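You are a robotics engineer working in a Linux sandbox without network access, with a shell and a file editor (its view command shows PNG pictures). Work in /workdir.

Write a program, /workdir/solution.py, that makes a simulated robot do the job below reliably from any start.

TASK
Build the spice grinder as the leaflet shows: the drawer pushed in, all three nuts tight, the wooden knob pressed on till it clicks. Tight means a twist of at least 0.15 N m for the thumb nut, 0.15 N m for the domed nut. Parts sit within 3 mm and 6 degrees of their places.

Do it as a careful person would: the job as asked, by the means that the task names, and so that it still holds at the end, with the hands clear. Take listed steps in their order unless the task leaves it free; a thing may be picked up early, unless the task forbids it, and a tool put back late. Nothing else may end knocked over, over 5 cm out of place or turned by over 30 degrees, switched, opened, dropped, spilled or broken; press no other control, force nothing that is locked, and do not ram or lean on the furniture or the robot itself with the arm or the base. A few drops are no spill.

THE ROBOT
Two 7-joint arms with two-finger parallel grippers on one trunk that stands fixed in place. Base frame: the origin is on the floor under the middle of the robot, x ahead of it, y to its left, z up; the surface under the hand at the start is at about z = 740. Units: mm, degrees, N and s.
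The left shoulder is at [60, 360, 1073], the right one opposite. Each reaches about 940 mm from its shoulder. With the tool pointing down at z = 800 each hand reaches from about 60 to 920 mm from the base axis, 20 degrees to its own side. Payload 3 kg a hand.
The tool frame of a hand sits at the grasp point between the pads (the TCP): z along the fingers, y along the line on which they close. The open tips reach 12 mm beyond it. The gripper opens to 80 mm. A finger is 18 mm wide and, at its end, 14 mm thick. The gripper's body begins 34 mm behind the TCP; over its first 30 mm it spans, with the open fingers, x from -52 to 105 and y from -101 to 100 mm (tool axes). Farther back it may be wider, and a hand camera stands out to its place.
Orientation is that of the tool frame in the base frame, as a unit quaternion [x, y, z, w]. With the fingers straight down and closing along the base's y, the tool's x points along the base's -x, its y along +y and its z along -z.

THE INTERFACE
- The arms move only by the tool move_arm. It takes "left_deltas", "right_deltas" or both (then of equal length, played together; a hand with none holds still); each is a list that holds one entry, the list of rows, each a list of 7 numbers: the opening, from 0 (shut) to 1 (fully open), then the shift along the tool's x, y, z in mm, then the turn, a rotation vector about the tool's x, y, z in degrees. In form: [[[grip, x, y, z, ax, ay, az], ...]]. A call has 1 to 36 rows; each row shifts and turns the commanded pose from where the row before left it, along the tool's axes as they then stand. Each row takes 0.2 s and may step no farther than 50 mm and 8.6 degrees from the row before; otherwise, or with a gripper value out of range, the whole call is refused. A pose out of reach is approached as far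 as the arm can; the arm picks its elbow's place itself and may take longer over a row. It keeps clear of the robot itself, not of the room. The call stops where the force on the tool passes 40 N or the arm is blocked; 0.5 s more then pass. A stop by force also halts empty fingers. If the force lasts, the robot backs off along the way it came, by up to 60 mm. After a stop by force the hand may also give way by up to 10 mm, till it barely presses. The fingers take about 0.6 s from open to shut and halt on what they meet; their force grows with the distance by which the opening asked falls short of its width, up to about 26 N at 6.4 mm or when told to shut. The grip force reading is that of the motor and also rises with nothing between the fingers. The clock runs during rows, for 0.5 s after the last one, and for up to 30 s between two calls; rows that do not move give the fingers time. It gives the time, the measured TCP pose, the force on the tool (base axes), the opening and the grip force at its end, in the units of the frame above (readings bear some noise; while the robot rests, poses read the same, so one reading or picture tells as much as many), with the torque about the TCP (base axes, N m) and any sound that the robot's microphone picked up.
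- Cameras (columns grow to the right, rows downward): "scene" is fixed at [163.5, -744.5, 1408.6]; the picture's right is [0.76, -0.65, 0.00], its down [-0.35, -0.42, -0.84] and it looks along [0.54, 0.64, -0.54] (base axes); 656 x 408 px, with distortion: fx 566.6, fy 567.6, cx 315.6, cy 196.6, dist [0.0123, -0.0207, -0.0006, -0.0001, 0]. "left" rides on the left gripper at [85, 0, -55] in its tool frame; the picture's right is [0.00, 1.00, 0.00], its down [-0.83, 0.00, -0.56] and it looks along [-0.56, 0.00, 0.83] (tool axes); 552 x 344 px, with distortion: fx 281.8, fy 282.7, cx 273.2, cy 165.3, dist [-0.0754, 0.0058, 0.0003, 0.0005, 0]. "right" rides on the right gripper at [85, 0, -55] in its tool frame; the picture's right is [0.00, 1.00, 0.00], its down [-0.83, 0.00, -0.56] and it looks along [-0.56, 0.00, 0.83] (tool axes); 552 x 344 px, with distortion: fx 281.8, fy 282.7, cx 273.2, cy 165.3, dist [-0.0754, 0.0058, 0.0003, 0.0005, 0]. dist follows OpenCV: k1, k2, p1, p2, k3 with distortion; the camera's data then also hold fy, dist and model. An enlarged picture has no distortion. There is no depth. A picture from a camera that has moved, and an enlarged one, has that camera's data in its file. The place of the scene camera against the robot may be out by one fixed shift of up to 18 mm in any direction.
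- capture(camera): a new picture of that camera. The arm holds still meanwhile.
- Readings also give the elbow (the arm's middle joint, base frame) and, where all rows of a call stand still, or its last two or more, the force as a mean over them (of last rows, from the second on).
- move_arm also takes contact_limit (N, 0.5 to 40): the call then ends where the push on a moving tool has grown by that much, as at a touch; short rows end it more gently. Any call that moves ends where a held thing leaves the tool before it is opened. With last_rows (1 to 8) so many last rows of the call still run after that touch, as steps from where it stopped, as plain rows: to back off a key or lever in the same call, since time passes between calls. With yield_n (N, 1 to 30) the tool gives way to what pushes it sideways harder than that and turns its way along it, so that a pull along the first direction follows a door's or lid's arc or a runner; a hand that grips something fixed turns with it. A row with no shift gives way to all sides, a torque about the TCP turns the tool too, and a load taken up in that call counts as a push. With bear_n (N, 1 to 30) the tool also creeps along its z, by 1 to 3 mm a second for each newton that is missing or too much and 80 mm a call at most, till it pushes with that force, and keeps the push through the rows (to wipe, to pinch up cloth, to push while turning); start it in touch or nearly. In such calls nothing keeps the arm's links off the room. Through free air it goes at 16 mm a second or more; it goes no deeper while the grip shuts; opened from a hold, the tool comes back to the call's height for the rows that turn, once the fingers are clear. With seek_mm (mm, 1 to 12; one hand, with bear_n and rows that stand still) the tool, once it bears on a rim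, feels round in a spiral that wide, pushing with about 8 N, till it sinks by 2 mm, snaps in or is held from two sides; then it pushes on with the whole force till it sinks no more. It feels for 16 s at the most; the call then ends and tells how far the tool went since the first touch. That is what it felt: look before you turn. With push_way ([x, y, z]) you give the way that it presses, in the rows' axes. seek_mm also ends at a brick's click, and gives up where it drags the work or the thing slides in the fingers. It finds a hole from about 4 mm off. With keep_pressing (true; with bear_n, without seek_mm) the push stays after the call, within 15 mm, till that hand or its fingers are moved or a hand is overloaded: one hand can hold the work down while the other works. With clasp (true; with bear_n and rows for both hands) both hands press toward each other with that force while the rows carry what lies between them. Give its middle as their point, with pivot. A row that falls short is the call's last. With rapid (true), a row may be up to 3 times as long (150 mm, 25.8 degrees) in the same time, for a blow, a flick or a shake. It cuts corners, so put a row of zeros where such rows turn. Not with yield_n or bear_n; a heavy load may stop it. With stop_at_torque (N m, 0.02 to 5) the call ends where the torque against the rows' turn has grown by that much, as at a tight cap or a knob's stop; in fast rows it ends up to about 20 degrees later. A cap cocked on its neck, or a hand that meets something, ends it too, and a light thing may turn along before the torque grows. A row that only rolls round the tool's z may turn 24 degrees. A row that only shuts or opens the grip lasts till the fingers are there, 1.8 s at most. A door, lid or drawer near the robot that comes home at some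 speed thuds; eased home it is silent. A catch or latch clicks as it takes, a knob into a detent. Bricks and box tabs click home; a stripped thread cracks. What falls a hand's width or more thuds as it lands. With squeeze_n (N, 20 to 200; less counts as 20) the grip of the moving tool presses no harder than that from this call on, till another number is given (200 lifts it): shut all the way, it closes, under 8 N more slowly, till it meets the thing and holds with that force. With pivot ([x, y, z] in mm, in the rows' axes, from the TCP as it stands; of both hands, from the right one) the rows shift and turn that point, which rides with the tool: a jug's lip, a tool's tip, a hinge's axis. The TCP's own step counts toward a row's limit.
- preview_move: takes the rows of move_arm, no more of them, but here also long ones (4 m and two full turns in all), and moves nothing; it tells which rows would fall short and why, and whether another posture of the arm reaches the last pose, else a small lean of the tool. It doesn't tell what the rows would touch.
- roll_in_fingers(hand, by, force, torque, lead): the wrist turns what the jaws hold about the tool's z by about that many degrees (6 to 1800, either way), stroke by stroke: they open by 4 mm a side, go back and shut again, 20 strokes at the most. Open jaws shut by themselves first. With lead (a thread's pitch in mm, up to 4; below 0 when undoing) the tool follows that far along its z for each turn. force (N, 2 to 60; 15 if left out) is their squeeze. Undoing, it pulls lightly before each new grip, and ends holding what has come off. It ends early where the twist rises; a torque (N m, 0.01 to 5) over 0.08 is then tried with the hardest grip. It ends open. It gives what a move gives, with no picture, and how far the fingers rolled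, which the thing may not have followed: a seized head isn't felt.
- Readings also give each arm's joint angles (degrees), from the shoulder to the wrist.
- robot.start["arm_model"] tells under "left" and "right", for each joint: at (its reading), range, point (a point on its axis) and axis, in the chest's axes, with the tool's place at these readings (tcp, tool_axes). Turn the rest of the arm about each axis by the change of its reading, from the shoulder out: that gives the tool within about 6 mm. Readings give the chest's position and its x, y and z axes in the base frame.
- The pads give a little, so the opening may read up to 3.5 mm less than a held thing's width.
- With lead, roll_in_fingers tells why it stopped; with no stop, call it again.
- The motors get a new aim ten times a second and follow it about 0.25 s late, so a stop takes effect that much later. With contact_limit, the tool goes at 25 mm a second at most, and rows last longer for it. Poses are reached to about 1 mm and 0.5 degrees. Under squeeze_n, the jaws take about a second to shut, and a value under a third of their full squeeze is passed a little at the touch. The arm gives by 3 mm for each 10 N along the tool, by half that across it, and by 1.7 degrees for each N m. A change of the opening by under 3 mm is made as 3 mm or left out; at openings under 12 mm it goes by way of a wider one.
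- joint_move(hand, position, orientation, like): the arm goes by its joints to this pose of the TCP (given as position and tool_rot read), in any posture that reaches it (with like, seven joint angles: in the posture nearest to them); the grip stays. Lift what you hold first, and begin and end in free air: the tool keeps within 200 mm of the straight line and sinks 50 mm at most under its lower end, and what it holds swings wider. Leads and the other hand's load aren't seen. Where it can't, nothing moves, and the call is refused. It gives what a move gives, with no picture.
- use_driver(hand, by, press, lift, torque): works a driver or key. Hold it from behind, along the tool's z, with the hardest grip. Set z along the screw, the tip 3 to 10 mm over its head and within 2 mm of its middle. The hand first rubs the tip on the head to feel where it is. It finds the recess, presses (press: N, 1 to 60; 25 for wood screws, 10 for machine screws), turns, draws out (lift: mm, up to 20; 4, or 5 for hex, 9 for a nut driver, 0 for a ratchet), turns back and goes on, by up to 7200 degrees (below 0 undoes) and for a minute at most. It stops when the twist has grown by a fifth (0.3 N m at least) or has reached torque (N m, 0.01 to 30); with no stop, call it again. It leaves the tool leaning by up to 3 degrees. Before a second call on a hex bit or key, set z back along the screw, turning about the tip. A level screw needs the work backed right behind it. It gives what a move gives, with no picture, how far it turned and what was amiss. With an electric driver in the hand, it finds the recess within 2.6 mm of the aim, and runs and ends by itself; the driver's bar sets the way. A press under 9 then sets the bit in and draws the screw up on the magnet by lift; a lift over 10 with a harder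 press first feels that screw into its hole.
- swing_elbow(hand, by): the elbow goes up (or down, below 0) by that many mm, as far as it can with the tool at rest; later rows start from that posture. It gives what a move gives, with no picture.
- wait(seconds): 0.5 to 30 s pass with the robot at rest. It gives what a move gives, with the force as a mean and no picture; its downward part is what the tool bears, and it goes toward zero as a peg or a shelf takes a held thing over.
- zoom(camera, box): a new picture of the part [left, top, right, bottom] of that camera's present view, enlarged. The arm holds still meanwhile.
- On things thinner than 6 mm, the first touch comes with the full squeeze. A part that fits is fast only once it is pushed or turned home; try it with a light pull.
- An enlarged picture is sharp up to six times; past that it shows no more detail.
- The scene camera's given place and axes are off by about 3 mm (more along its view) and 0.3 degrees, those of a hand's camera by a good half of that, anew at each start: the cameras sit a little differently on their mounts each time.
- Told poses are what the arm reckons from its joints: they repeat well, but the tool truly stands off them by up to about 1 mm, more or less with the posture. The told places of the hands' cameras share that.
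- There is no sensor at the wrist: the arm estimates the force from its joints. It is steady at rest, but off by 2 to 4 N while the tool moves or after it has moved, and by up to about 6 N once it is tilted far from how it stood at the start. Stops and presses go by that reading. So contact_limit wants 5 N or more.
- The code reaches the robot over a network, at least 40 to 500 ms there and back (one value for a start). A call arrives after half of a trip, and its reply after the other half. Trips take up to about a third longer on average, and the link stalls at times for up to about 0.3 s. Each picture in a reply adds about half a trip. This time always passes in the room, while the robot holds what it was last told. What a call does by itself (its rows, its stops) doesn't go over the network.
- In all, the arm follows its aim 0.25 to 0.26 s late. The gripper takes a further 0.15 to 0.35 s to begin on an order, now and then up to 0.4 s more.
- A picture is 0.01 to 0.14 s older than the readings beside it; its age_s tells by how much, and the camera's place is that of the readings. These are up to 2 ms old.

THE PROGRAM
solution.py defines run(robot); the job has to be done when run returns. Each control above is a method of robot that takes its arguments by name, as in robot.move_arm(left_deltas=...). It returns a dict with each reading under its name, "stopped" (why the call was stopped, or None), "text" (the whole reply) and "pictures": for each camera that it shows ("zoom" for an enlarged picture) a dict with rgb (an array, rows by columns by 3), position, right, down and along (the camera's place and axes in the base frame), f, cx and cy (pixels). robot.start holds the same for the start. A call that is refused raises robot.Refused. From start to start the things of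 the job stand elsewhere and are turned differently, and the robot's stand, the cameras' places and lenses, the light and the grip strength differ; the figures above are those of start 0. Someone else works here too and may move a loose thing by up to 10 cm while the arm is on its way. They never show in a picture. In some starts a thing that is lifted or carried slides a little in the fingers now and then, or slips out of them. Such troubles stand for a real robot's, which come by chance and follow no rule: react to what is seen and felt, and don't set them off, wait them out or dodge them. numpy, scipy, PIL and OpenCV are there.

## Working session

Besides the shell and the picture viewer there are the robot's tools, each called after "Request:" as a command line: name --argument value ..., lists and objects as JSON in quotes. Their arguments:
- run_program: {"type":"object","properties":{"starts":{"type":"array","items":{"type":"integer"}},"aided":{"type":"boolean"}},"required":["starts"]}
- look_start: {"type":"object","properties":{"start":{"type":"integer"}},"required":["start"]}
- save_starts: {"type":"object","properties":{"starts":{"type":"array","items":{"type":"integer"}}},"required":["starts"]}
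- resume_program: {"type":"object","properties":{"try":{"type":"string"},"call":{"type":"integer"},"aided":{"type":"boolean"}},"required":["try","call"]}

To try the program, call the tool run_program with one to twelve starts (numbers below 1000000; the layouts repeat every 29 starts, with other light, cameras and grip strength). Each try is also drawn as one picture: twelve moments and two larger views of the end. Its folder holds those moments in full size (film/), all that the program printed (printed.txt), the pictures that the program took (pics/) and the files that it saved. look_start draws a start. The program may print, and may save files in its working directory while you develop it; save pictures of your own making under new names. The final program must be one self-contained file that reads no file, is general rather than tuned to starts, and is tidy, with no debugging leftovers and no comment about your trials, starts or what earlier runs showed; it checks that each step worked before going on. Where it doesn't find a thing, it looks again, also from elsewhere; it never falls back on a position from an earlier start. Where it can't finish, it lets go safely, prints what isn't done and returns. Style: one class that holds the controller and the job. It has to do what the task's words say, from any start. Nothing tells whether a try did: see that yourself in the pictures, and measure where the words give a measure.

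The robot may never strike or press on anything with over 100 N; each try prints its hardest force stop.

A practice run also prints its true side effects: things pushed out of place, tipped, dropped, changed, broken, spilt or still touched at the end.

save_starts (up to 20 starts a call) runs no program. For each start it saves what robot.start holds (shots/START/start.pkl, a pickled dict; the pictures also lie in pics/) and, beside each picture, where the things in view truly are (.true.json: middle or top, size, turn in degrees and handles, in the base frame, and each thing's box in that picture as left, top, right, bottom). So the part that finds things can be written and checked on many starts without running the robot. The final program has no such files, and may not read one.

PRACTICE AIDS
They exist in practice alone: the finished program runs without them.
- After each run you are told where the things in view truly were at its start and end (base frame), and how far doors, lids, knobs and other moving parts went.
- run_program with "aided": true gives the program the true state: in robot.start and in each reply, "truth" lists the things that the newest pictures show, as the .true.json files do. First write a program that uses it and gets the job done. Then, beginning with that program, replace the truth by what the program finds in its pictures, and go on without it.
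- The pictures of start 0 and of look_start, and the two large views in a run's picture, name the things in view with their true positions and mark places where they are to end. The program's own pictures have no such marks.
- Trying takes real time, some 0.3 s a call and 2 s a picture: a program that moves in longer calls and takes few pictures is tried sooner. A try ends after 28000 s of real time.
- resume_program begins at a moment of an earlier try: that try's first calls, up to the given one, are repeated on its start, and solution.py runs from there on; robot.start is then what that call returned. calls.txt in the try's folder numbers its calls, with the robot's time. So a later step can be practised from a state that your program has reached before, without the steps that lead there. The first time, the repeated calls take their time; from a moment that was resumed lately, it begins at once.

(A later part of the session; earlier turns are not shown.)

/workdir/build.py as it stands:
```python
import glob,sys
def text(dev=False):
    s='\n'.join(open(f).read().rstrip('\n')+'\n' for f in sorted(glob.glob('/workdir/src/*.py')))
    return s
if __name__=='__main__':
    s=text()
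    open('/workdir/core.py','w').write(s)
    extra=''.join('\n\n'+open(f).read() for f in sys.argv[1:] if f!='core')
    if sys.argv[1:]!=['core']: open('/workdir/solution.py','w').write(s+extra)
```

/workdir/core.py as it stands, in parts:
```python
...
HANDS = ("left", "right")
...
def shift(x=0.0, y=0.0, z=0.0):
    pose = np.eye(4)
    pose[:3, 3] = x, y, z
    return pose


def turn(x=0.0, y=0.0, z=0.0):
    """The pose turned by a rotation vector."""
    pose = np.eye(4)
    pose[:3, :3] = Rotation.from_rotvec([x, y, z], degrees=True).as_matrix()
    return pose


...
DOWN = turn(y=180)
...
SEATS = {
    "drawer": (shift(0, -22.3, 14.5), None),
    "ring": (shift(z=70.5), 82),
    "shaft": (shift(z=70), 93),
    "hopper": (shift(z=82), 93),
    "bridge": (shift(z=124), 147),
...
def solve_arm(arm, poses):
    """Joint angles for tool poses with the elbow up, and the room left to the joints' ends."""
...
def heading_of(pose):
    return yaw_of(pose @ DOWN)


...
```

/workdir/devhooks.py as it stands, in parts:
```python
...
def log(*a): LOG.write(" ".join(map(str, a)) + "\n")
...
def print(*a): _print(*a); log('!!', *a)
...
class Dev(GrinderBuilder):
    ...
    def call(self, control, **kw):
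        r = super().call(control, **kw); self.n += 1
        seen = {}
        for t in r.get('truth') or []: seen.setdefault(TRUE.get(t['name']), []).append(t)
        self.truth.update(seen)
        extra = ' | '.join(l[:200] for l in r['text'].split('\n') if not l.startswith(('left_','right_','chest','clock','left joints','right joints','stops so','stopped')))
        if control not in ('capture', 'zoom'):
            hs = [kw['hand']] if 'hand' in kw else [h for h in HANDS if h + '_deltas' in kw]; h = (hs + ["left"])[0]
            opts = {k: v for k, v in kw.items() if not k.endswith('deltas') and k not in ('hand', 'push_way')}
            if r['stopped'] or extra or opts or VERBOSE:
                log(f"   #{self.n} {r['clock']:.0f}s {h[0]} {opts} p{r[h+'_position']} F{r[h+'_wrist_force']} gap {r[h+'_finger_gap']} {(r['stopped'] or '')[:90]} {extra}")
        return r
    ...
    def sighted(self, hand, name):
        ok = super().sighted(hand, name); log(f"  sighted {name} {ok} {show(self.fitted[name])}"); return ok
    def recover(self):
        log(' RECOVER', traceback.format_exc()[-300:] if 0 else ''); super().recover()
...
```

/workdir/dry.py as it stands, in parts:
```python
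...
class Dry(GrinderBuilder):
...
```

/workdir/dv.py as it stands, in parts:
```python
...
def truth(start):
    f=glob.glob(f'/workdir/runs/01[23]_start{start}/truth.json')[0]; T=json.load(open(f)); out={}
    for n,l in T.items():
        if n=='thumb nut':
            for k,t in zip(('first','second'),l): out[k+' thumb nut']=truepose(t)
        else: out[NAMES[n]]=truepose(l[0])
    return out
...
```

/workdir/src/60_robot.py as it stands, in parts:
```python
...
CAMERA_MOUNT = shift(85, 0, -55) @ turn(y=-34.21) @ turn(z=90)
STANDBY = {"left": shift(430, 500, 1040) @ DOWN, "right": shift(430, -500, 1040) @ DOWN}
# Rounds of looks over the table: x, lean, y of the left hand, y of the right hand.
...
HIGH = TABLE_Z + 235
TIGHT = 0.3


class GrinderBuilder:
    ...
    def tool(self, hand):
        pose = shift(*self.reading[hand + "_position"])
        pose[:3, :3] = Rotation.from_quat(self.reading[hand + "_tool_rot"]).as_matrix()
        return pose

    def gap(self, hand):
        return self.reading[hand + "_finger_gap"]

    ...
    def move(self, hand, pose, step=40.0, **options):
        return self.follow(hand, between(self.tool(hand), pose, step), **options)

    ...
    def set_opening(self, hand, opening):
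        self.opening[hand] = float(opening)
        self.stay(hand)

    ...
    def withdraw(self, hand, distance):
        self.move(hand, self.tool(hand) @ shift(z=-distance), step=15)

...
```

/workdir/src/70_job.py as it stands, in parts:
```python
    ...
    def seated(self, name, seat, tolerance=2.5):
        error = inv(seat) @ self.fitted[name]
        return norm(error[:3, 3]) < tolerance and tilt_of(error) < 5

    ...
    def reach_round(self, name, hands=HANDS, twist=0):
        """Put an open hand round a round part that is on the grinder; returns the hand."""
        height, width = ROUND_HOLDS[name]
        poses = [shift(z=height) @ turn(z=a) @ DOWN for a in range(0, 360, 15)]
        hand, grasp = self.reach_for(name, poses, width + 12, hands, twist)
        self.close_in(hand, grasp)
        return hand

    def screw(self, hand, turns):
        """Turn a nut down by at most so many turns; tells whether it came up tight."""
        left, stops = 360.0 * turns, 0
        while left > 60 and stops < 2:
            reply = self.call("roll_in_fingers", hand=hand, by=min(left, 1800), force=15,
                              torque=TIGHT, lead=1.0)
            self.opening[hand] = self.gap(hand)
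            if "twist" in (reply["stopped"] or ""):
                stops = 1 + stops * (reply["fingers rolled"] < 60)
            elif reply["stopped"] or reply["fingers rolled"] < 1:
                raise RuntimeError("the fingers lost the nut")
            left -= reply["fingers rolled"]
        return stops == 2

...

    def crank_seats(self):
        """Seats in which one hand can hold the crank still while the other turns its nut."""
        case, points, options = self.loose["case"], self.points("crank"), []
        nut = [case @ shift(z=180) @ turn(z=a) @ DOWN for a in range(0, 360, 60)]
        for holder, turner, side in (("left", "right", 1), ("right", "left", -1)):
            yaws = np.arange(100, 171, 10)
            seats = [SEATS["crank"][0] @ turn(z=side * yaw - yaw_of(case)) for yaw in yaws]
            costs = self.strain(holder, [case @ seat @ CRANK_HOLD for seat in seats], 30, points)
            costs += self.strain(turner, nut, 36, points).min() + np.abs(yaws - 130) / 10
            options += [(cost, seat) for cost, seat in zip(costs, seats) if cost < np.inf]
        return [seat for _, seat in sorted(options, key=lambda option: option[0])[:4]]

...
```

Request:
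resume_program --try "026_start1" --call 290 --aided true

```text
start 1: the program ran to its end; ended at 773 s after 101 calls; force stops 0; side effects: grinder nut0 is still touched; picture: runs/028_start1/film.png
truly, at the start (base frame, mm): spice grinder case middle [707.0, 21.0, 813.0], turned -96.0 degrees; grinder drawer middle [674.0, 173.0, 762.0], turned -89.0 degrees; grinding ring middle [474.0, 0.0, 751.0], turned 90.0 degrees; cone shaft middle [759.0, 292.0, 791.0], turned -108.0 degrees; copper hopper middle [505.0, 264.0, 761.0], turned 15.0 degrees; iron bridge middle [729.0, -166.0, 754.0], turned -102.0 degrees; white bushing middle [835.0, 12.0, 747.0], turned -68.0 degrees; notched collar middle [745.0, -362.0, 744.0], turned 55.0 degrees; red crank middle [596.0, -285.0, 752.0], turned 74.0 degrees; thumb nut middle [529.0, -314.0, 747.0], turned 17.0 degrees; thumb nut middle [579.0, -118.0, 747.0], turned 94.0 degrees; domed nut middle [546.0, 50.0, 749.0], turned 24.0 degrees; wooden knob middle [504.0, -146.0, 754.0], turned -142.0 degrees; grinder parts rest middle [702.0, -160.0, 745.0], turned -102.0 degrees; leaflet middle [909.0, -348.0, 873.0], turned -90.0 degrees
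truly, at the end (base frame, mm): spice grinder case middle [699.0, 39.0, 813.0], turned -135.0 degrees; grinder drawer middle [684.0, 55.0, 776.0], turned -135.0 degrees; grinding ring middle [699.0, 40.0, 821.0], turned 89.0 degrees; cone shaft middle [699.0, 40.0, 861.0], turned -107.0 degrees; copper hopper middle [699.0, 41.0, 843.0], turned 14.0 degrees; iron bridge middle [699.0, 40.0, 868.0], turned -135.0 degrees; white bushing middle [835.0, 12.0, 747.0], turned -68.0 degrees; notched collar middle [745.0, -362.0, 744.0], turned 55.0 degrees; red crank middle [596.0, -285.0, 752.0], turned 74.0 degrees; thumb nut middle [657.0, -3.0, 879.0], turned 70.0 degrees; wooden knob middle [504.0, -146.0, 754.0], turned -142.0 degrees; grinder parts rest middle [702.0, -160.0, 745.0], turned -102.0 degrees; leaflet middle [909.0, -348.0, 873.0], turned -90.0 degrees
```

```bash
cd /workdir; grep -v "^   #" runs/028_start1/log.txt | cut -c1-200 | head -90;  grep "^   #" runs/028_start1/log.txt | grep -v seconds | cut -c1-200
```

```text
  see #292 case: OK q0.66 c0.64 [699.39  40.12 738.64] y-135.37 t0.10 moved(tool) [-0.81  0.62 -0.47] [-0.09 -0.08  0.23] true-err [ 0.34  0.24 -0.86] yaw -135.0 tilt 0
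  see #293 first thumb nut: OK q0.58 c0.71 [657.4   -2.57 871.89] y44.63 t0.92 moved(tool) [ 0.1  -1.29 -0.07] [ 0.62 -0.62  0.  ] true-err [ 0.3  -0.52 -1.11] yaw -78.0 tilt 0
  sighted first thumb nut True [ 59.97   1.1  133.21] y-180.00 t0.84
[28.4, 38.3, 3.6, 90.4, -3.1, 51.6, 32.6]
open [-0.15, 0.16, 0.06] [0.4, 0.0, -0.9]
shut [-0.12, 0.17, 0.03] [-1.2, 1.0, -0.6] 23.0 42.9
0 0 -45.1 [-0.34, 0.03, 0.17] [-4.2, 2.0, -0.5] 23.0 ([([657.0, -3.0, 880.0], -88.0)], -135.0)
0 1 -35.3 [-0.14, 0.12, 0.38] [-4.1, 0.3, 0.1] 23.0 
0 2 -25.1 [0.25, -0.16, 0.16] [-4.8, -0.7, -0.2] 23.0 ([([657.0, -3.0, 879.0], -108.0)], -135.0)
0 3 -15.2 [-0.06, 0.01, 0.26] [-4.3, 0.1, 0.3] 23.0 
0 4 -5.4 [-0.19, -0.17, 0.2] [-4.1, 1.7, 1.2] 23.0 ([([657.0, -3.0, 879.0], -128.0), ([742.0, 82.0, 879.0], 1.0)], -135.0)
0 5 4.7 [-0.14, 0.04, 0.2] [-3.2, 1.8, -0.5] 23.0 
0 6 14.8 [-0.03, -0.01, 0.32] [-4.2, 1.2, 1.6] 23.0 ([([657.0, -3.0, 879.0], -148.0), ([742.0, 82.0, 879.0], 1.0)], -135.0)
0 7 24.8 [-0.08, -0.14, 0.29] [-4.2, 1.8, 1.0] 23.0 
0 8 34.8 [-0.04, -0.14, 0.28] [-4.0, 2.3, 0.9] 23.0 ([([657.0, -3.0, 879.0], -168.0), ([742.0, 82.0, 879.0], 1.0)], -135.0)
0 9 44.6 [-0.14, 0.03, 0.29] [-2.3, 0.7, -0.4] 23.0 
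0 10 54.6 [-0.2, 0.13, 0.31] [0.2, -0.1, 0.0] 22.4 ([([657.0, -3.0, 879.0], -179.0)], -135.0)
open [-0.07, 0.24, 0.0] [1.6, 0.1, -2.4]
shut [-0.13, 0.13, 0.17] [-3.9, 2.6, 0.3] 22.7 43.2
1 0 -45.0 [0.03, -0.08, 0.35] [-2.5, 0.5, -0.7] 22.7 ([([657.0, -3.0, 879.0], 171.0)], -135.0)
1 1 -34.9 [-0.4, -0.06, 0.18] [1.0, -1.6, -0.5] 22.7 
1 2 -25.1 [-0.14, 0.13, 0.26] [0.4, -0.2, -0.7] 22.7 ([([657.0, -3.0, 879.0], 151.0)], -135.0)
1 3 -15.2 [0.07, 0.12, 0.41] [0.6, -0.2, -1.8] 22.7 
1 4 -4.9 [-0.3, 0.11, 0.46] [0.0, 0.9, 0.0] 22.7 ([([657.0, -3.0, 879.0], 131.0), ([742.0, 82.0, 879.0], 1.0)], -135.0)
1 5 4.9 [-0.14, -0.12, 0.37] [0.9, 0.1, -0.5] 22.7 
1 6 14.9 [-0.1, -0.21, 0.39] [-1.2, 0.2, -1.0] 22.7 ([([657.0, -3.0, 879.0], 111.0), ([742.0, 82.0, 879.0], 1.0)], -135.0)
1 7 24.6 [-0.2, 0.2, 0.4] [-1.1, 0.4, 0.4] 22.7 
1 8 34.8 [-0.06, -0.02, 0.33] [1.9, -1.1, -0.3] 22.7 ([([657.0, -3.0, 879.0], 91.0), ([742.0, 82.0, 879.0], 1.0)], -135.0)
1 9 44.8 [-0.09, 0.29, 0.63] [-0.4, -1.3, -0.1] 22.7 
1 10 54.7 [-0.09, -0.21, 0.46] [-2.0, -1.6, -1.1] 22.7 ([([657.0, -3.0, 879.0], 72.0)], -135.0)
open [-0.13, 0.02, 0.17] [0.1, -0.6, -1.0]
shut [-0.19, -0.21, 0.01] [-3.2, 1.0, -0.9] 21.8 43.2
2 0 -46.0 [-0.02, -0.12, 0.7] [0.5, -0.5, -1.1] 21.8 ([([657.0, -3.0, 879.0], 70.0)], -135.0)
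2 1 -35.7 [-0.13, 0.1, 0.56] [1.7, 0.9, -0.1] 22.7 
2 2 -25.5 [0.01, -0.16, 0.27] [0.6, -2.9, -0.5] 23.0 ([([657.0, -3.0, 879.0], 70.0)], -135.0)
2 3 -15.4 [0.04, 0.12, 0.19] [1.0, -0.5, -1.2] 22.7 
2 4 -5.0 [-0.05, 0.14, 0.18] [0.0, -0.1, -0.3] 21.8 ([([657.0, -3.0, 879.0], 70.0), ([742.0, 82.0, 879.0], 1.0)], -135.0)
2 5 4.1 [-0.42, 0.15, 0.63] [3.6, -1.5, -1.4] 22.1 
2 6 14.2 [-0.22, -0.01, 0.46] [-1.8, 0.3, -0.2] 23.0 ([([657.0, -3.0, 879.0], 70.0), ([742.0, 82.0, 879.0], 1.0)], -135.0)
2 7 24.7 [-0.03, 0.05, 0.34] [0.1, -0.7, -0.6] 23.0 
2 8 34.7 [0.07, 0.18, 0.22] [-0.3, -2.7, 0.0] 22.1 ([([657.0, -3.0, 879.0], 70.0), ([742.0, 82.0, 879.0], 1.0)], -135.0)
2 9 44.1 [-0.24, -0.01, 0.61] [-1.4, -2.6, -1.5] 21.8 
2 10 54.2 [0.16, 0.04, 0.57] [-1.3, -4.1, -0.5] 22.7 ([([657.0, -3.0, 879.0], 70.0)], -135.0)
open [-0.26, -0.07, 0.17] [-0.1, -0.1, -1.4]
shut [-0.14, 0.11, -0.04] [-1.6, 0.9, 0.4] 22.1 42.7
3 0 -46.1 [-0.13, -0.09, 0.47] [2.4, -0.2, 0.3] 21.8 ([([657.0, -3.0, 879.0], 70.0)], -135.0)
3 1 -36.1 [-0.06, -0.2, 0.63] [1.7, -1.2, -1.7] 22.7 
3 2 -25.4 [-0.21, -0.06, 0.27] [0.6, -1.2, -1.7] 23.0 ([([657.0, -3.0, 879.0], 70.0)], -135.0)
3 3 -15.5 [-0.15, -0.04, 0.19] [1.7, -1.7, -1.1] 22.7 
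3 4 -5.3 [-0.17, 0.13, 0.12] [-0.2, 0.9, -0.4] 21.8 ([([657.0, -3.0, 879.0], 70.0), ([742.0, 82.0, 879.0], 1.0)], -135.0)
3 5 3.7 [-0.13, -0.11, 0.51] [0.7, -0.3, -1.2] 22.1 
3 6 14.2 [-0.07, 0.07, 0.49] [1.0, -0.6, -1.0] 23.0 ([([657.0, -3.0, 879.0], 70.0), ([742.0, 82.0, 879.0], 1.0)], -135.0)
3 7 24.4 [-0.16, 0.08, 0.35] [0.4, 1.1, -0.6] 23.0 
3 8 34.8 [-0.16, 0.09, 0.21] [0.5, 0.4, -1.9] 22.1 ([([657.0, -3.0, 879.0], 70.0), ([742.0, 82.0, 879.0], 1.0)], -135.0)
3 9 44.1 [-0.1, 0.08, 0.48] [0.7, -0.6, -1.3] 21.8 
3 10 54.1 [-0.18, -0.01, 0.34] [-0.6, 1.0, 0.6] 22.7 ([([657.0, -3.0, 879.0], 70.0)], -135.0)
   #296 694s l {'contact_limit': 10} p[656.9, -3.1, 886.4] F[1.0, -0.5, -0.1] gap 35.2  
```

```bash
cd /workdir; python - <<'E'
p='src/70_job.py'; s=open(p).read()
old=s[s.index("    def screw(self"):s.index("    def crank_seats")]
new='''    def roll(self, hand, degrees):
        """Spin a nut down lightly, until the twist rises or it has gone so far."""
        while degrees > 60:
            reply = self.call("roll_in_fingers", hand=hand, by=min(degrees, 1800), force=15,
                              torque=0.2, lead=1.0)
            self.opening[hand] = self.gap(hand)
            if "twist" in (reply["stopped"] or ""):
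                return
            if reply["stopped"] or reply["fingers rolled"] < 1:
                raise RuntimeError("the fingers lost the nut")
            degrees -= reply["fingers rolled"]

    def wring(self, hand, facing):
        """Turn a nut with the hardest grip. It is tight once its corners push the jaws apart."""
        middle, opening = shift(*self.tool(hand)[:3, 3]) @ facing, self.opening[hand]
        for _ in range(4):
            self.move(hand, middle @ turn(z=-45))
            self.set_opening(hand, 0)
            gaps = []
            for angle in range(-37, 46, 9):
                self.move(hand, middle @ turn(z=angle))
                gaps.append(self.gap(hand))
            self.set_opening(hand, opening)
            if np.max(gaps - np.minimum.accumulate(gaps)) > 0.55:
                return True
        return False

    def tighten(self, name, hands=HANDS, turns=None):
        """Turn a nut tight, or just run it down by some turns."""
        hand, tight = self.reach_round(name, hands, twist=50), False
        facing = turn(z=heading_of(self.tool(hand))) @ DOWN
        for _ in range(1 if turns else 4):
            self.roll(hand, 360 * (turns or 9))
            tight = not turns and self.wring(hand, facing)
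            if tight:
                break
        self.withdraw(hand, 45)
        self.fitted[name] = shift(z=SEATS[name][0][2, 3] - self.fitted[name][2, 3]) @ self.fitted[name]
        seen = self.sighted(hand, name)
        if not turns and not (tight and seen and self.seated(name, SEATS[name][0])):
            raise RuntimeError(f"the {name} is not tight")

'''
s=s.replace(old,new); open(p,'w').write(s)
p='src/60_robot.py'; s=open(p).read()
s=s.replace("TIGHT = 0.3\n","").replace('shift(430, 500, 1040)','shift(450, 520, 1160)').replace('shift(430, -500, 1040)','shift(450, -520, 1160)')
open(p,'w').write(s)
s=open('devhooks.py').read()
s=s.replace("    def recover(self):","""    def wring(self, hand, facing):
        self.trace = []; ok = super().wring(hand, facing); log('  wring', ok, self.trace); self.trace = None; return ok
    trace = None
    def recover(self):""")
s=s.replace("        seen = {}\n","        seen = {}\n        if self.trace is not None:\n            h = 'left' if 'left_deltas' in kw else 'right'; self.trace.append(f\"{r[h+'_finger_gap']}/{r[h+'_wrist_torque'][2]}\")\n")
s=s.replace("log('  wring', ok, self.trace)","log('  wring', ok, *self.trace)")
open('devhooks.py','w').write(s)
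E
cat > t11.py <<'E'
from dry import *
b=Dry(1,truth(1))
for h in HANDS: print(solve_arm(b.arms[h],[STANDBY[h]]))
E
python t11.py; python build.py devhooks.py
```

```text
(array([[-23.81, -24.94,   1.28, 131.05,   0.57,  73.89, -22.81]]), array([42.95]))
(array([[-24.69, -24.94,   2.02, 131.04,   0.89,  73.89, -23.1 ]]), array([42.96]))
```

Request:
run_program --starts '[14,18,5,13]' --aided true

```text
start 14: the program ran to its end; ended at 147 s after 91 calls; force stops 0; side effects: none; picture: runs/029_start14/film.png
truly, at the start (base frame, mm): spice grinder case middle [752.0, 54.0, 813.0], turned 100.0 degrees; grinder drawer middle [468.0, 102.0, 762.0], turned 90.0 degrees; grinding ring middle [817.0, 211.0, 751.0], turned 161.0 degrees; cone shaft middle [713.0, 339.0, 791.0], turned -103.0 degrees; copper hopper middle [529.0, 266.0, 761.0], turned 36.0 degrees; iron bridge middle [804.0, -164.0, 754.0], turned -107.0 degrees; white bushing middle [810.0, 280.0, 747.0], turned 114.0 degrees; notched collar middle [544.0, -318.0, 744.0], turned 141.0 degrees; red crank middle [606.0, -140.0, 752.0], turned 5.0 degrees; thumb nut middle [606.0, 153.0, 747.0], turned -24.0 degrees; thumb nut middle [584.0, 26.0, 747.0], turned -113.0 degrees; domed nut middle [563.0, -58.0, 749.0], turned -141.0 degrees; wooden knob middle [594.0, -217.0, 754.0], turned 74.0 degrees; grinder parts rest middle [778.0, -155.0, 745.0], turned -107.0 degrees; leaflet middle [983.0, -165.0, 873.0], turned -88.0 degrees
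truly, at the end (base frame, mm): spice grinder case middle [719.0, 53.0, 813.0], turned -172.0 degrees; grinder drawer middle [468.0, 102.0, 762.0], turned 90.0 degrees; grinding ring middle [817.0, 211.0, 751.0], turned 161.0 degrees; cone shaft middle [713.0, 339.0, 791.0], turned -103.0 degrees; copper hopper middle [529.0, 266.0, 761.0], turned 36.0 degrees; iron bridge middle [804.0, -164.0, 754.0], turned -107.0 degrees; white bushing middle [810.0, 280.0, 747.0], turned 114.0 degrees; notched collar middle [544.0, -318.0, 744.0], turned 141.0 degrees; red crank middle [606.0, -140.0, 752.0], turned 5.0 degrees; thumb nut middle [606.0, 153.0, 747.0], turned -24.0 degrees; thumb nut middle [456.0, -100.0, 747.0], turned -113.0 degrees; domed nut middle [563.0, -58.0, 749.0], turned -141.0 degrees; wooden knob middle [594.0, -217.0, 754.0], turned 74.0 degrees; grinder parts rest middle [778.0, -155.0, 745.0], turned -107.0 degrees
case: the left hand was stopped on its way
case: the case slipped out of the fingers
case: the left hand was stopped on its way
case: the case slipped out of the fingers
case: there is no room to work on the case

start 18: the program ran to its end; ended at 454 s after 250 calls; force stops 2, the hardest at 40 N; side effects: none; picture: runs/029_start18/film.png
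truly, at the start (base frame, mm): spice grinder case middle [491.0, 107.0, 813.0], turned -122.0 degrees; grinder drawer middle [742.0, 33.0, 762.0], turned -172.0 degrees; grinding ring middle [847.0, 277.0, 751.0], turned -16.0 degrees; cone shaft middle [775.0, 184.0, 791.0], turned -130.0 degrees; copper hopper middle [590.0, 321.0, 761.0], turned 146.0 degrees; iron bridge middle [743.0, -159.0, 754.0], turned -90.0 degrees; white bushing middle [857.0, 40.0, 747.0], turned -61.0 degrees; notched collar middle [776.0, -276.0, 744.0], turned 161.0 degrees; red crank middle [640.0, -323.0, 752.0], turned 81.0 degrees; thumb nut middle [557.0, -160.0, 747.0], turned 70.0 degrees; thumb nut middle [506.0, -68.0, 747.0], turned 174.0 degrees; domed nut middle [580.0, -292.0, 749.0], turned 73.0 degrees; wooden knob middle [477.0, -174.0, 754.0], turned 92.0 degrees; grinder parts rest middle [715.0, -159.0, 745.0], turned -90.0 degrees
truly, at the end (base frame, mm): spice grinder case middle [574.0, 61.0, 813.0], turned -105.0 degrees; grinder drawer middle [553.0, 67.0, 776.0], turned -105.0 degrees; cone shaft middle [775.0, 184.0, 791.0], turned -130.0 degrees; copper hopper middle [590.0, 321.0, 761.0], turned 146.0 degrees; iron bridge middle [743.0, -159.0, 754.0], turned -90.0 degrees; white bushing middle [857.0, 40.0, 747.0], turned -61.0 degrees; notched collar middle [776.0, -276.0, 744.0], turned 161.0 degrees; red crank middle [640.0, -323.0, 752.0], turned 81.0 degrees; thumb nut middle [557.0, -160.0, 747.0], turned 70.0 degrees; thumb nut middle [506.0, -68.0, 747.0], turned 174.0 degrees; domed nut middle [580.0, -292.0, 749.0], turned 73.0 degrees; wooden knob middle [477.0, -174.0, 754.0], turned 92.0 degrees; grinder parts rest middle [715.0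, -159.0, 745.0], turned -90.0 degrees
case: the left hand was stopped on its way
case: the left hand was stopped on its way
case: there is no room to work on the case
push: the drawer is not home
push: the drawer is not home
push: the drawer is not home
push: the drawer is not home
push: the drawer is not home

start 5: the program ran to its end; ended at 328 s after 214 calls; force stops 0; side effects: none; picture: runs/029_start5/film.png
truly, at the start (base frame, mm): spice grinder case middle [454.0, 95.0, 813.0], turned 7.0 degrees; grinder drawer middle [708.0, 167.0, 762.0], turned -71.0 degrees; grinding ring middle [679.0, -9.0, 751.0], turned 70.0 degrees; cone shaft middle [847.0, 282.0, 791.0], turned -86.0 degrees; copper hopper middle [572.0, 435.0, 761.0], turned 156.0 degrees; iron bridge middle [740.0, -136.0, 754.0], turned -81.0 degrees; white bushing middle [504.0, -167.0, 747.0], turned 141.0 degrees; notched collar middle [600.0, -30.0, 744.0], turned -132.0 degrees; red crank middle [463.0, -61.0, 752.0], turned -158.0 degrees; thumb nut middle [766.0, -15.0, 747.0], turned -141.0 degrees; thumb nut middle [739.0, -284.0, 747.0], turned -145.0 degrees; domed nut middle [585.0, -123.0, 749.0], turned 70.0 degrees; wooden knob middle [670.0, -254.0, 754.0], turned -31.0 degrees; grinder parts rest middle [712.0, -140.0, 745.0], turned -81.0 degrees; leaflet middle [944.0, -284.0, 873.0], turned -75.0 degrees
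truly, at the end (base frame, mm): spice grinder case middle [557.0, 95.0, 813.0], turned -61.0 degrees; grinder drawer middle [538.0, 83.0, 776.0], turned -61.0 degrees; grinding ring middle [679.0, -9.0, 751.0], turned 70.0 degrees; cone shaft middle [847.0, 282.0, 791.0], turned -86.0 degrees; copper hopper middle [572.0, 435.0, 761.0], turned 156.0 degrees; iron bridge middle [740.0, -136.0, 754.0], turned -81.0 degrees; white bushing middle [504.0, -167.0, 747.0], turned 141.0 degrees; notched collar middle [600.0, -30.0, 744.0], turned -132.0 degrees; red crank middle [463.0, -61.0, 752.0], turned -158.0 degrees; thumb nut middle [766.0, -15.0, 747.0], turned -141.0 degrees; thumb nut middle [739.0, -284.0, 747.0], turned -145.0 degrees; domed nut middle [585.0, -123.0, 749.0], turned 70.0 degrees; wooden knob middle [670.0, -254.0, 754.0], turned -31.0 degrees; grinder parts rest middle [712.0, -140.0, 745.0], turned -81.0 degrees
case: the left hand was stopped on its way
case: the case slipped out of the fingers
push: the drawer is not home
push: the drawer is not home
push: the drawer is not home
push: the drawer is not home
push: the drawer is not home

start 13: the program ran to its end; ended at 360 s after 199 calls; force stops 0; side effects: none; picture: runs/029_start13/film.png
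truly, at the start (base frame, mm): spice grinder case middle [616.0, -75.0, 813.0], turned 169.0 degrees; grinder drawer middle [516.0, 100.0, 762.0], turned 90.0 degrees; grinding ring middle [877.0, -94.0, 751.0], turned 125.0 degrees; cone shaft middle [746.0, 125.0, 791.0], turned -64.0 degrees; copper hopper middle [587.0, 281.0, 761.0], turned -129.0 degrees; iron bridge middle [663.0, -272.0, 754.0], turned -70.0 degrees; white bushing middle [436.0, -240.0, 747.0], turned -129.0 degrees; notched collar middle [455.0, -82.0, 744.0], turned -65.0 degrees; red crank middle [682.0, -463.0, 752.0], turned 77.0 degrees; thumb nut middle [763.0, -101.0, 747.0], turned 150.0 degrees; thumb nut middle [452.0, -442.0, 747.0], turned -172.0 degrees; domed nut middle [482.0, -148.0, 749.0], turned -130.0 degrees; wooden knob middle [743.0, -196.0, 754.0], turned 25.0 degrees; grinder parts rest middle [637.0, -282.0, 745.0], turned -70.0 degrees
truly, at the end (base frame, mm): spice grinder case middle [612.0, -45.0, 813.0], turned -176.0 degrees; grinder drawer middle [610.0, -23.0, 776.0], turned -176.0 degrees; grinding ring middle [877.0, -94.0, 751.0], turned 125.0 degrees; cone shaft middle [746.0, 125.0, 791.0], turned -64.0 degrees; copper hopper middle [587.0, 281.0, 761.0], turned -129.0 degrees; iron bridge middle [663.0, -272.0, 754.0], turned -70.0 degrees; white bushing middle [436.0, -240.0, 747.0], turned -129.0 degrees; notched collar middle [455.0, -82.0, 744.0], turned -65.0 degrees; red crank middle [682.0, -463.0, 752.0], turned 77.0 degrees; thumb nut middle [763.0, -101.0, 747.0], turned 150.0 degrees; thumb nut middle [452.0, -442.0, 747.0], turned -172.0 degrees; domed nut middle [482.0, -148.0, 749.0], turned -130.0 degrees; wooden knob middle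 [743.0, -196.0, 754.0], turned 25.0 degrees; grinder parts rest middle [637.0, -282.0, 745.0], turned -70.0 degrees
case: the right hand was stopped on its way
case: the case slipped out of the fingers
case: the right hand was stopped on its way
case: the case slipped out of the fingers
push: the drawer is not home
push: the drawer is not home
push: the drawer is not home
push: the drawer is not home
push: the drawer is not home
```

```bash
cd /workdir; for d in runs/029*; do echo $d; grep "^==\|^!!" $d/log.txt | cut -c1-120 | tr '\n' ';'; echo; done
```

```text
runs/029_start13
== find (call 0, 0 s, real 0);== case (call 13, 14 s, real 48);!! case: the right hand was stopped on its way;!! case: the case slipped out of the fingers;!! case: the right hand was stopped on its way;!! case: the case slipped out of the fingers;== drawer (call 70, 126 s, real 114);== push (call 90, 174 s, real 134);!! push: the drawer is not home;!! push: the drawer is not home;!! push: the drawer is not home;!! push: the drawer is not home;!! push: the drawer is not home;
runs/029_start14
== find (call 0, 0 s, real 0);== case (call 13, 12 s, real 51);!! case: the left hand was stopped on its way;!! case: the case slipped out of the fingers;!! case: the left hand was stopped on its way;!! case: the case slipped out of the fingers;!! case: there is no room to work on the case;
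runs/029_start18
== find (call 0, 0 s, real 0);== case (call 13, 14 s, real 48);!! case: the left hand was stopped on its way;!! case: the left hand was stopped on its way;!! case: there is no room to work on the case;== drawer (call 121, 245 s, real 257);== push (call 141, 277 s, real 271);!! push: the drawer is not home;!! push: the drawer is not home;!! push: the drawer is not home;!! push: the drawer is not home;!! push: the drawer is not home;
runs/029_start5
== find (call 0, 0 s, real 0);== case (call 13, 12 s, real 45);!! case: the left hand was stopped on its way;!! case: the case slipped out of the fingers;== drawer (call 84, 137 s, real 106);== push (call 105, 168 s, real 120);!! push: the drawer is not home;!! push: the drawer is not home;!! push: the drawer is not home;!! push: the drawer is not home;!! push: the drawer is not home;
```

```bash
cd /workdir; sed -n 1,22p runs/029_start13/log.txt | cut -c1-330; echo; grep -A12 "== push" runs/029_start13/log.txt | cut -c1-250; echo; sed -n 3,32p runs/029_start18/log.txt | cut -c1-250
```

```text
== find (call 0, 0 s, real 0)
 survey {'leafle': (945.0, -395.0, -90), 'case': (615.0, -76.0, 169), 'drawer': (516.0, 100.0, 90), 'hopper': (587.0, 281.0, 0), 'bridge': (663.0, -273.0, 110), 'rest': (636.0, -282.0, 110), 'crank': (672.0, -507.0, 77), 'ring': (877.0, -95.0, 0), 'knob': (759.0, -189.0, -154), 'collar': (455.0, -83.0, 0), 'bushin': (435.0, -241
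== case (call 13, 14 s, real 48)
 pick case right at [623. -36. 824.] heading -11 lean [ 0.  0. -0.]
  see #18 case: OK q0.75 c0.56 [615.53 -75.94 738.89] y169.15 t0.11 moved(tool) [-0.68  0.21  0.84] [-0.12 -0.1  -0.23] true-err [-0.35 -0.89 -0.61] yaw 169.0 tilt 0
   #20 51s r {'contact_limit': 10} p[622.6, -35.9, 823.1] F[-0.3, 0.5, -0.1] gap 52.0  
  gap 44.0
 put down [600. -40. 740.] y-165.00 t0.00
   #26 59s r {} p[603.9, -15.7, 844.9] F[0.3, -0.3, 0.6] gap 8.0 stopped in row 4 (right hand): the held thing left the tool; the commanded pose is now the 
!! case: the right hand was stopped on its way
 RECOVER 
 put down [607.26 -56.45 740.  ] y-175.99 t0.00
!! case: the case slipped out of the fingers
 RECOVER 
 survey {'leafle': (945.0, -396.0, -89), 'case': (613.0, -57.0, 173), 'drawer': (515.0, 100.0, 91), 'hopper': (587.0, 281.0, 0), 'bridge': (663.0, -273.0, 109), 'rest': (637.0, -282.0, 110), 'crank': (672.0, -506.0, 77), 'ring': (878.0, -95.0, 0), 'knob': (759.0, -188.0, -153), 'collar': (455.0, -83.0, 0), 'bushin': (436.0, -241
 pick case right at [618. -17. 824.] heading -7 lean [0. 0. 0.]
  see #48 case: OK q0.74 c0.59 [614.17 -57.29 739.52] y173.18 t0.09 moved(tool) [-0.75  0.11  0.21] [-0.04 -0.03 -0.22] true-err [ 0.19 -0.18  0.02] yaw 173.0 tilt 0
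   #50 103s r {'contact_limit': 10} p[619.1, -16.5, 823.4] F[0.1, 0.6, -0.5] gap 51.5  
  gap 43.8
 put down [620. -40. 740.] y-165.00 t0.00
   #53 108s r {} p[610.4, -0.2, 842.6] F[-0.9, 0.3, 1.9] gap 16.5 stopped in row 5 (right hand): the held thing left the tool; the commanded pose is now the 
!! case: the right hand was stopped on its way

== push (call 90, 174 s, real 134)
  see #92 case: OK q0.75 c0.42 [612.26 -47.51 738.86] y-175.91 t0.07 moved(tool) [-2.89  0.78  0.41] [ 0.08  0.06 -0.2 ] true-err [ 0.34 -3.47 -0.64] yaw -176.0 tilt 0
  see #93 drawer: FAIL q0.19 c0.44 [607.51  20.65 754.35] y-175.39 t0.87 moved(tool) [-0.07  0.2  -1.02] [-0.85  0.44 -0.46] true-err [ 1.26 -8.58  0.85] yaw -176.0 tilt 9
  sighted drawer False [  0.09 -68.39  14.51] y0.05 t0.17
   #95 185s l {'contact_limit': 8} p[605.1, 49.2, 782.1] F[-0.3, 0.5, -1.6] gap 0.0 stopped in row 22 (left hand): the force on the tool changed by as much as was asked; the  
  see #98 case: OK q0.69 c0.61 [611.54 -46.23 737.86] y-175.71 t0.16 moved(tool) [ 1.32 -0.62  1.  ] [ 0.03 -0.11 -0.2 ] true-err [-0.36 -2.05 -1.64] yaw -176.0 tilt 0
  see #99 drawer: FAIL q0.19 c0.16 [606.32  21.96 750.16] y-175.53 t0.56 moved(tool) [-0.03 -0.04  2.04] [ 0.04 -0.51 -0.12] true-err [-3.6  44.17 -3.34] yaw -176.0 tilt 0
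  sighted drawer False [  0.09 -68.39  14.51] y0.05 t0.17
!! push: the drawer is not home
 RECOVER 
 survey {'leafle': (943.0, -396.0, -89), 'case': (612.0, -45.0, -176), 'hopper': (587.0, 281.0, 0), 'bridge': (663.0, -273.0, 109), 'rest': (636.0, -282.0, 110), 'crank': (672.0, -505.0, 77), 'ring': (877.0, -95.0, 0), 'knob': (759.0, -188.0, -152), 
  see #117 case: OK q0.81 c0.56 [612.17 -47.86 738.03] y-175.47 t0.22 moved(tool) [-3.08 -0.3   0.61] [ 0.16 -0.05 -0.1 ] true-err [ 0.11 -3.59 -1.47] yaw -176.0 tilt 0
  see #118 drawer: FAIL q0.15 c0.21 [606.66  20.43 753.49] y-175.24 t0.12 moved(tool) [ 0.07  0.   -1.21] [-0.05  0.19 -0.18] true-err [-3.33 42.39 -0.01] yaw -176.0 tilt 0

== case (call 13, 14 s, real 48)
 pick case left at [456. 128. 824.] heading -122 lean [-0.  0. -0.]
  see #18 case: OK q0.79 c0.51 [491.26 107.   739.32] y-122.53 t0.07 moved(tool) [0.75 0.09 1.14] [ 0.25 -0.04  0.27] true-err [ 0.22  0.08 -0.18] yaw -122.0 tilt 0
   #23 57s l {'contact_limit': 10} p[456.1, 128.7, 822.9] F[-1.4, 1.1, 1.2] gap 52.0  
  gap 42.8
 put down [580.  60. 740.] y-105.00 t0.00
   #27 63s l {} p[466.4, 122.6, 844.9] F[-0.2, 1.1, -15.4] gap 43.3 stopped in row 3 (left hand): the force on the tool passed its limit at 40 N (the readings 
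!! case: the left hand was stopped on its way
 RECOVER 
 put down [501.73 101.97 740.  ] y-119.84 t0.00
  see #29 case: OK q0.61 c0.55 [501.16 102.88 756.46] y-119.51 t0.84 moved(tool) [-0.46 -0.17  1.78] [ 0.13 -0.93 -0.39] true-err [0.76 0.77 3.95] yaw -120.0 tilt 5
   #34 71s l {'contact_limit': 14} p[465.7, 121.4, 832.9] F[-2.1, 1.2, -11.1] gap 43.5 stopped in row 5 (left hand): the force on the tool changed by as much as was asked; the c 
 survey {'leafle': (981.0, -276.0, -91), 'case': (495.0, 103.0, -120), 'drawer': (742.0, 32.0, -171), 'hopper': (590.0, 321.0, 0), 'bridge': (743.0, -159.0, 90), 'rest': (715.0, -159.0, 90), 'crank': (633.0, -365.0, 81), 'ring': (846.0, 277.0, 0), 'k
 pick case left at [460. 124. 824.] heading -120 lean [-0. -0. -0.]
  see #56 case: OK q0.80 c0.53 [495.42 104.61 739.14] y-120.12 t0.10 moved(tool) [ 1.15 -0.37  1.08] [0.17 0.03 0.16] true-err [ 0.55  0.56 -0.36] yaw -120.0 tilt 0
   #59 120s l {'contact_limit': 10} p[459.4, 125.0, 823.1] F[-1.6, 0.4, 1.3] gap 51.4  
  gap 43.2
 put down [580.  60. 740.] y-105.00 t0.00
   #65 129s l {} p[491.3, 103.5, 846.3] F[-1.5, 0.8, -10.4] gap 44.0 stopped in row 4 (left hand): the force on the tool passed its limit at 40 N (the readings 
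!! case: the left hand was stopped on its way
 RECOVER 
 put down [529.52  86.18 740.  ] y-114.08 t0.00
  see #67 case: OK q0.52 c0.49 [530.28  86.11 759.92] y-113.36 t1.72 moved(tool) [0.59 0.34 3.49] [-0.13 -1.19 -0.73] true-err [3.26 1.31 9.39] yaw -114.0 tilt 12
   #72 136s l {'contact_limit': 14} p[489.3, 102.2, 836.0] F[-3.4, 1.3, -12.1] gap 43.5 stopped in row 5 (left hand): the force on the tool changed by as much as was asked; the c 
 survey {'leafle': (980.0, -277.0, -91), 'case': (519.0, 88.0, -115), 'drawer': (742.0, 32.0, -171), 'hopper': (590.0, 321.0, 0), 'bridge': (743.0, -159.0, 91), 'rest': (715.0, -159.0, 90), 'crank': (633.0, -365.0, 80), 'ring': (846.0, 276.0, 0), 'kn
!! case: there is no room to work on the case
 RECOVER 
 survey {'leafle': (981.0, -276.0, -92), 'case': (519.0, 88.0, -115), 'drawer': (742.0, 32.0, -171), 'hopper': (590.0, 321.0, 0), 'bridge': (743.0, -159.0, 91), 'rest': (715.0, -159.0, 90), 'crank': (633.0, -365.0, 81), 'ring': (846.0, 277.0, 0), 'kn
 pick case left at [482. 105. 824.] heading -115 lean [-0. -0. -0.]
  see #107 case: OK q0.79 c0.55 [519.73  88.46 739.16] y-115.06 t0.06 moved(tool) [0.93 0.33 0.88] [0.14 0.04 0.06] true-err [ 0.7  -0.48 -0.34] yaw -115.0 tilt 0
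```

```bash
cd /workdir; cat vv.py vf.py; python vv.py 029_start13 92 98 93 99
```

```text
# usage: vv.py run n1 n2 ... [names=a,b] : draws the saved views with the believed poses
from dv import *
def lv(run,n):
    v=pickle.load(open(glob.glob(f'/workdir/runs/{run}*/v{int(n):04}.pkl')[0],'rb')); v['rgb']=cv2.imdecode(v['png'],1)[...,::-1].copy(); return v
if __name__=='__main__':
    run=sys.argv[1]; ns=[a for a in sys.argv[2:] if '=' not in a]; o=dict(a.split('=') for a in sys.argv[2:] if '=' in a)
    imgs=[]
    for n in ns:
        v=lv(run,n); sc=float(o.get('w',640))/v['rgb'].shape[1]
        img=cv2.resize(v['rgb'],None,fx=sc,fy=sc,interpolation=cv2.INTER_CUBIC)
        if 'gain' in o: img=np.clip((img/255.)**(1/float(o['gain']))*255,0,255).astype(np.uint8)
        for name,P in v['poses'].items():
            if o.get('names','all')=='all' or name in o['names'].split(','):
                others=[s for m,Q in v['poses'].items() if m!=name for s in placed(SOLIDS[m],Q)]
                draw(v,placed(SOLIDS[name],P),others,sc,img)
        cv2.putText(img,str(n),(4,16),0,.6,(255,255,0),2); imgs.append(img)
    sheet(imgs,cols=int(o.get('cols',2)))
# usage: vf.py run n:name[:spread] ... : fits a part in saved views (from the believed pose) and draws it
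from dv import *
from vv import lv
run=sys.argv[1]; imgs=[]; o=dict(a.split('=') for a in sys.argv[2:] if '=' in a)
for a in [a for a in sys.argv[2:] if '=' not in a]:
    n,name,*sp=a.split(':'); v=lv(run,n); P=v['poses'][name]
    others=[s for m,Q in v['poses'].items() if m!=name for s in placed(SOLIDS[m],Q)]
    sp=[float(x) for x in sp[0].split(',')] if sp else (2,2,.5,.3,.3,1)
    Q,q=fit_pose(SOLIDS[name],P,[v],others,sp,5)
    print(n,name,show(Q),round(q,2),(Q-P)[:3,3],[t['centre'] for t in v['truth'].get('thumb nut' if 'thumb' in name else name,[])])
    sc=float(o.get('w',640))/v['rgb'].shape[1]
    img=cv2.resize(v['rgb'],None,fx=sc,fy=sc,interpolation=cv2.INTER_CUBIC)
    img=np.clip((img/255.)**(1/float(o.get('gain',1.4)))*255,0,255).astype(np.uint8)
    draw(v,placed(SOLIDS[name],Q),others,sc,img); cv2.putText(img,str(n),(4,16),0,.6,(255,255,0),2); imgs.append(img)
sheet(imgs,cols=int(o.get('cols',2)))
```

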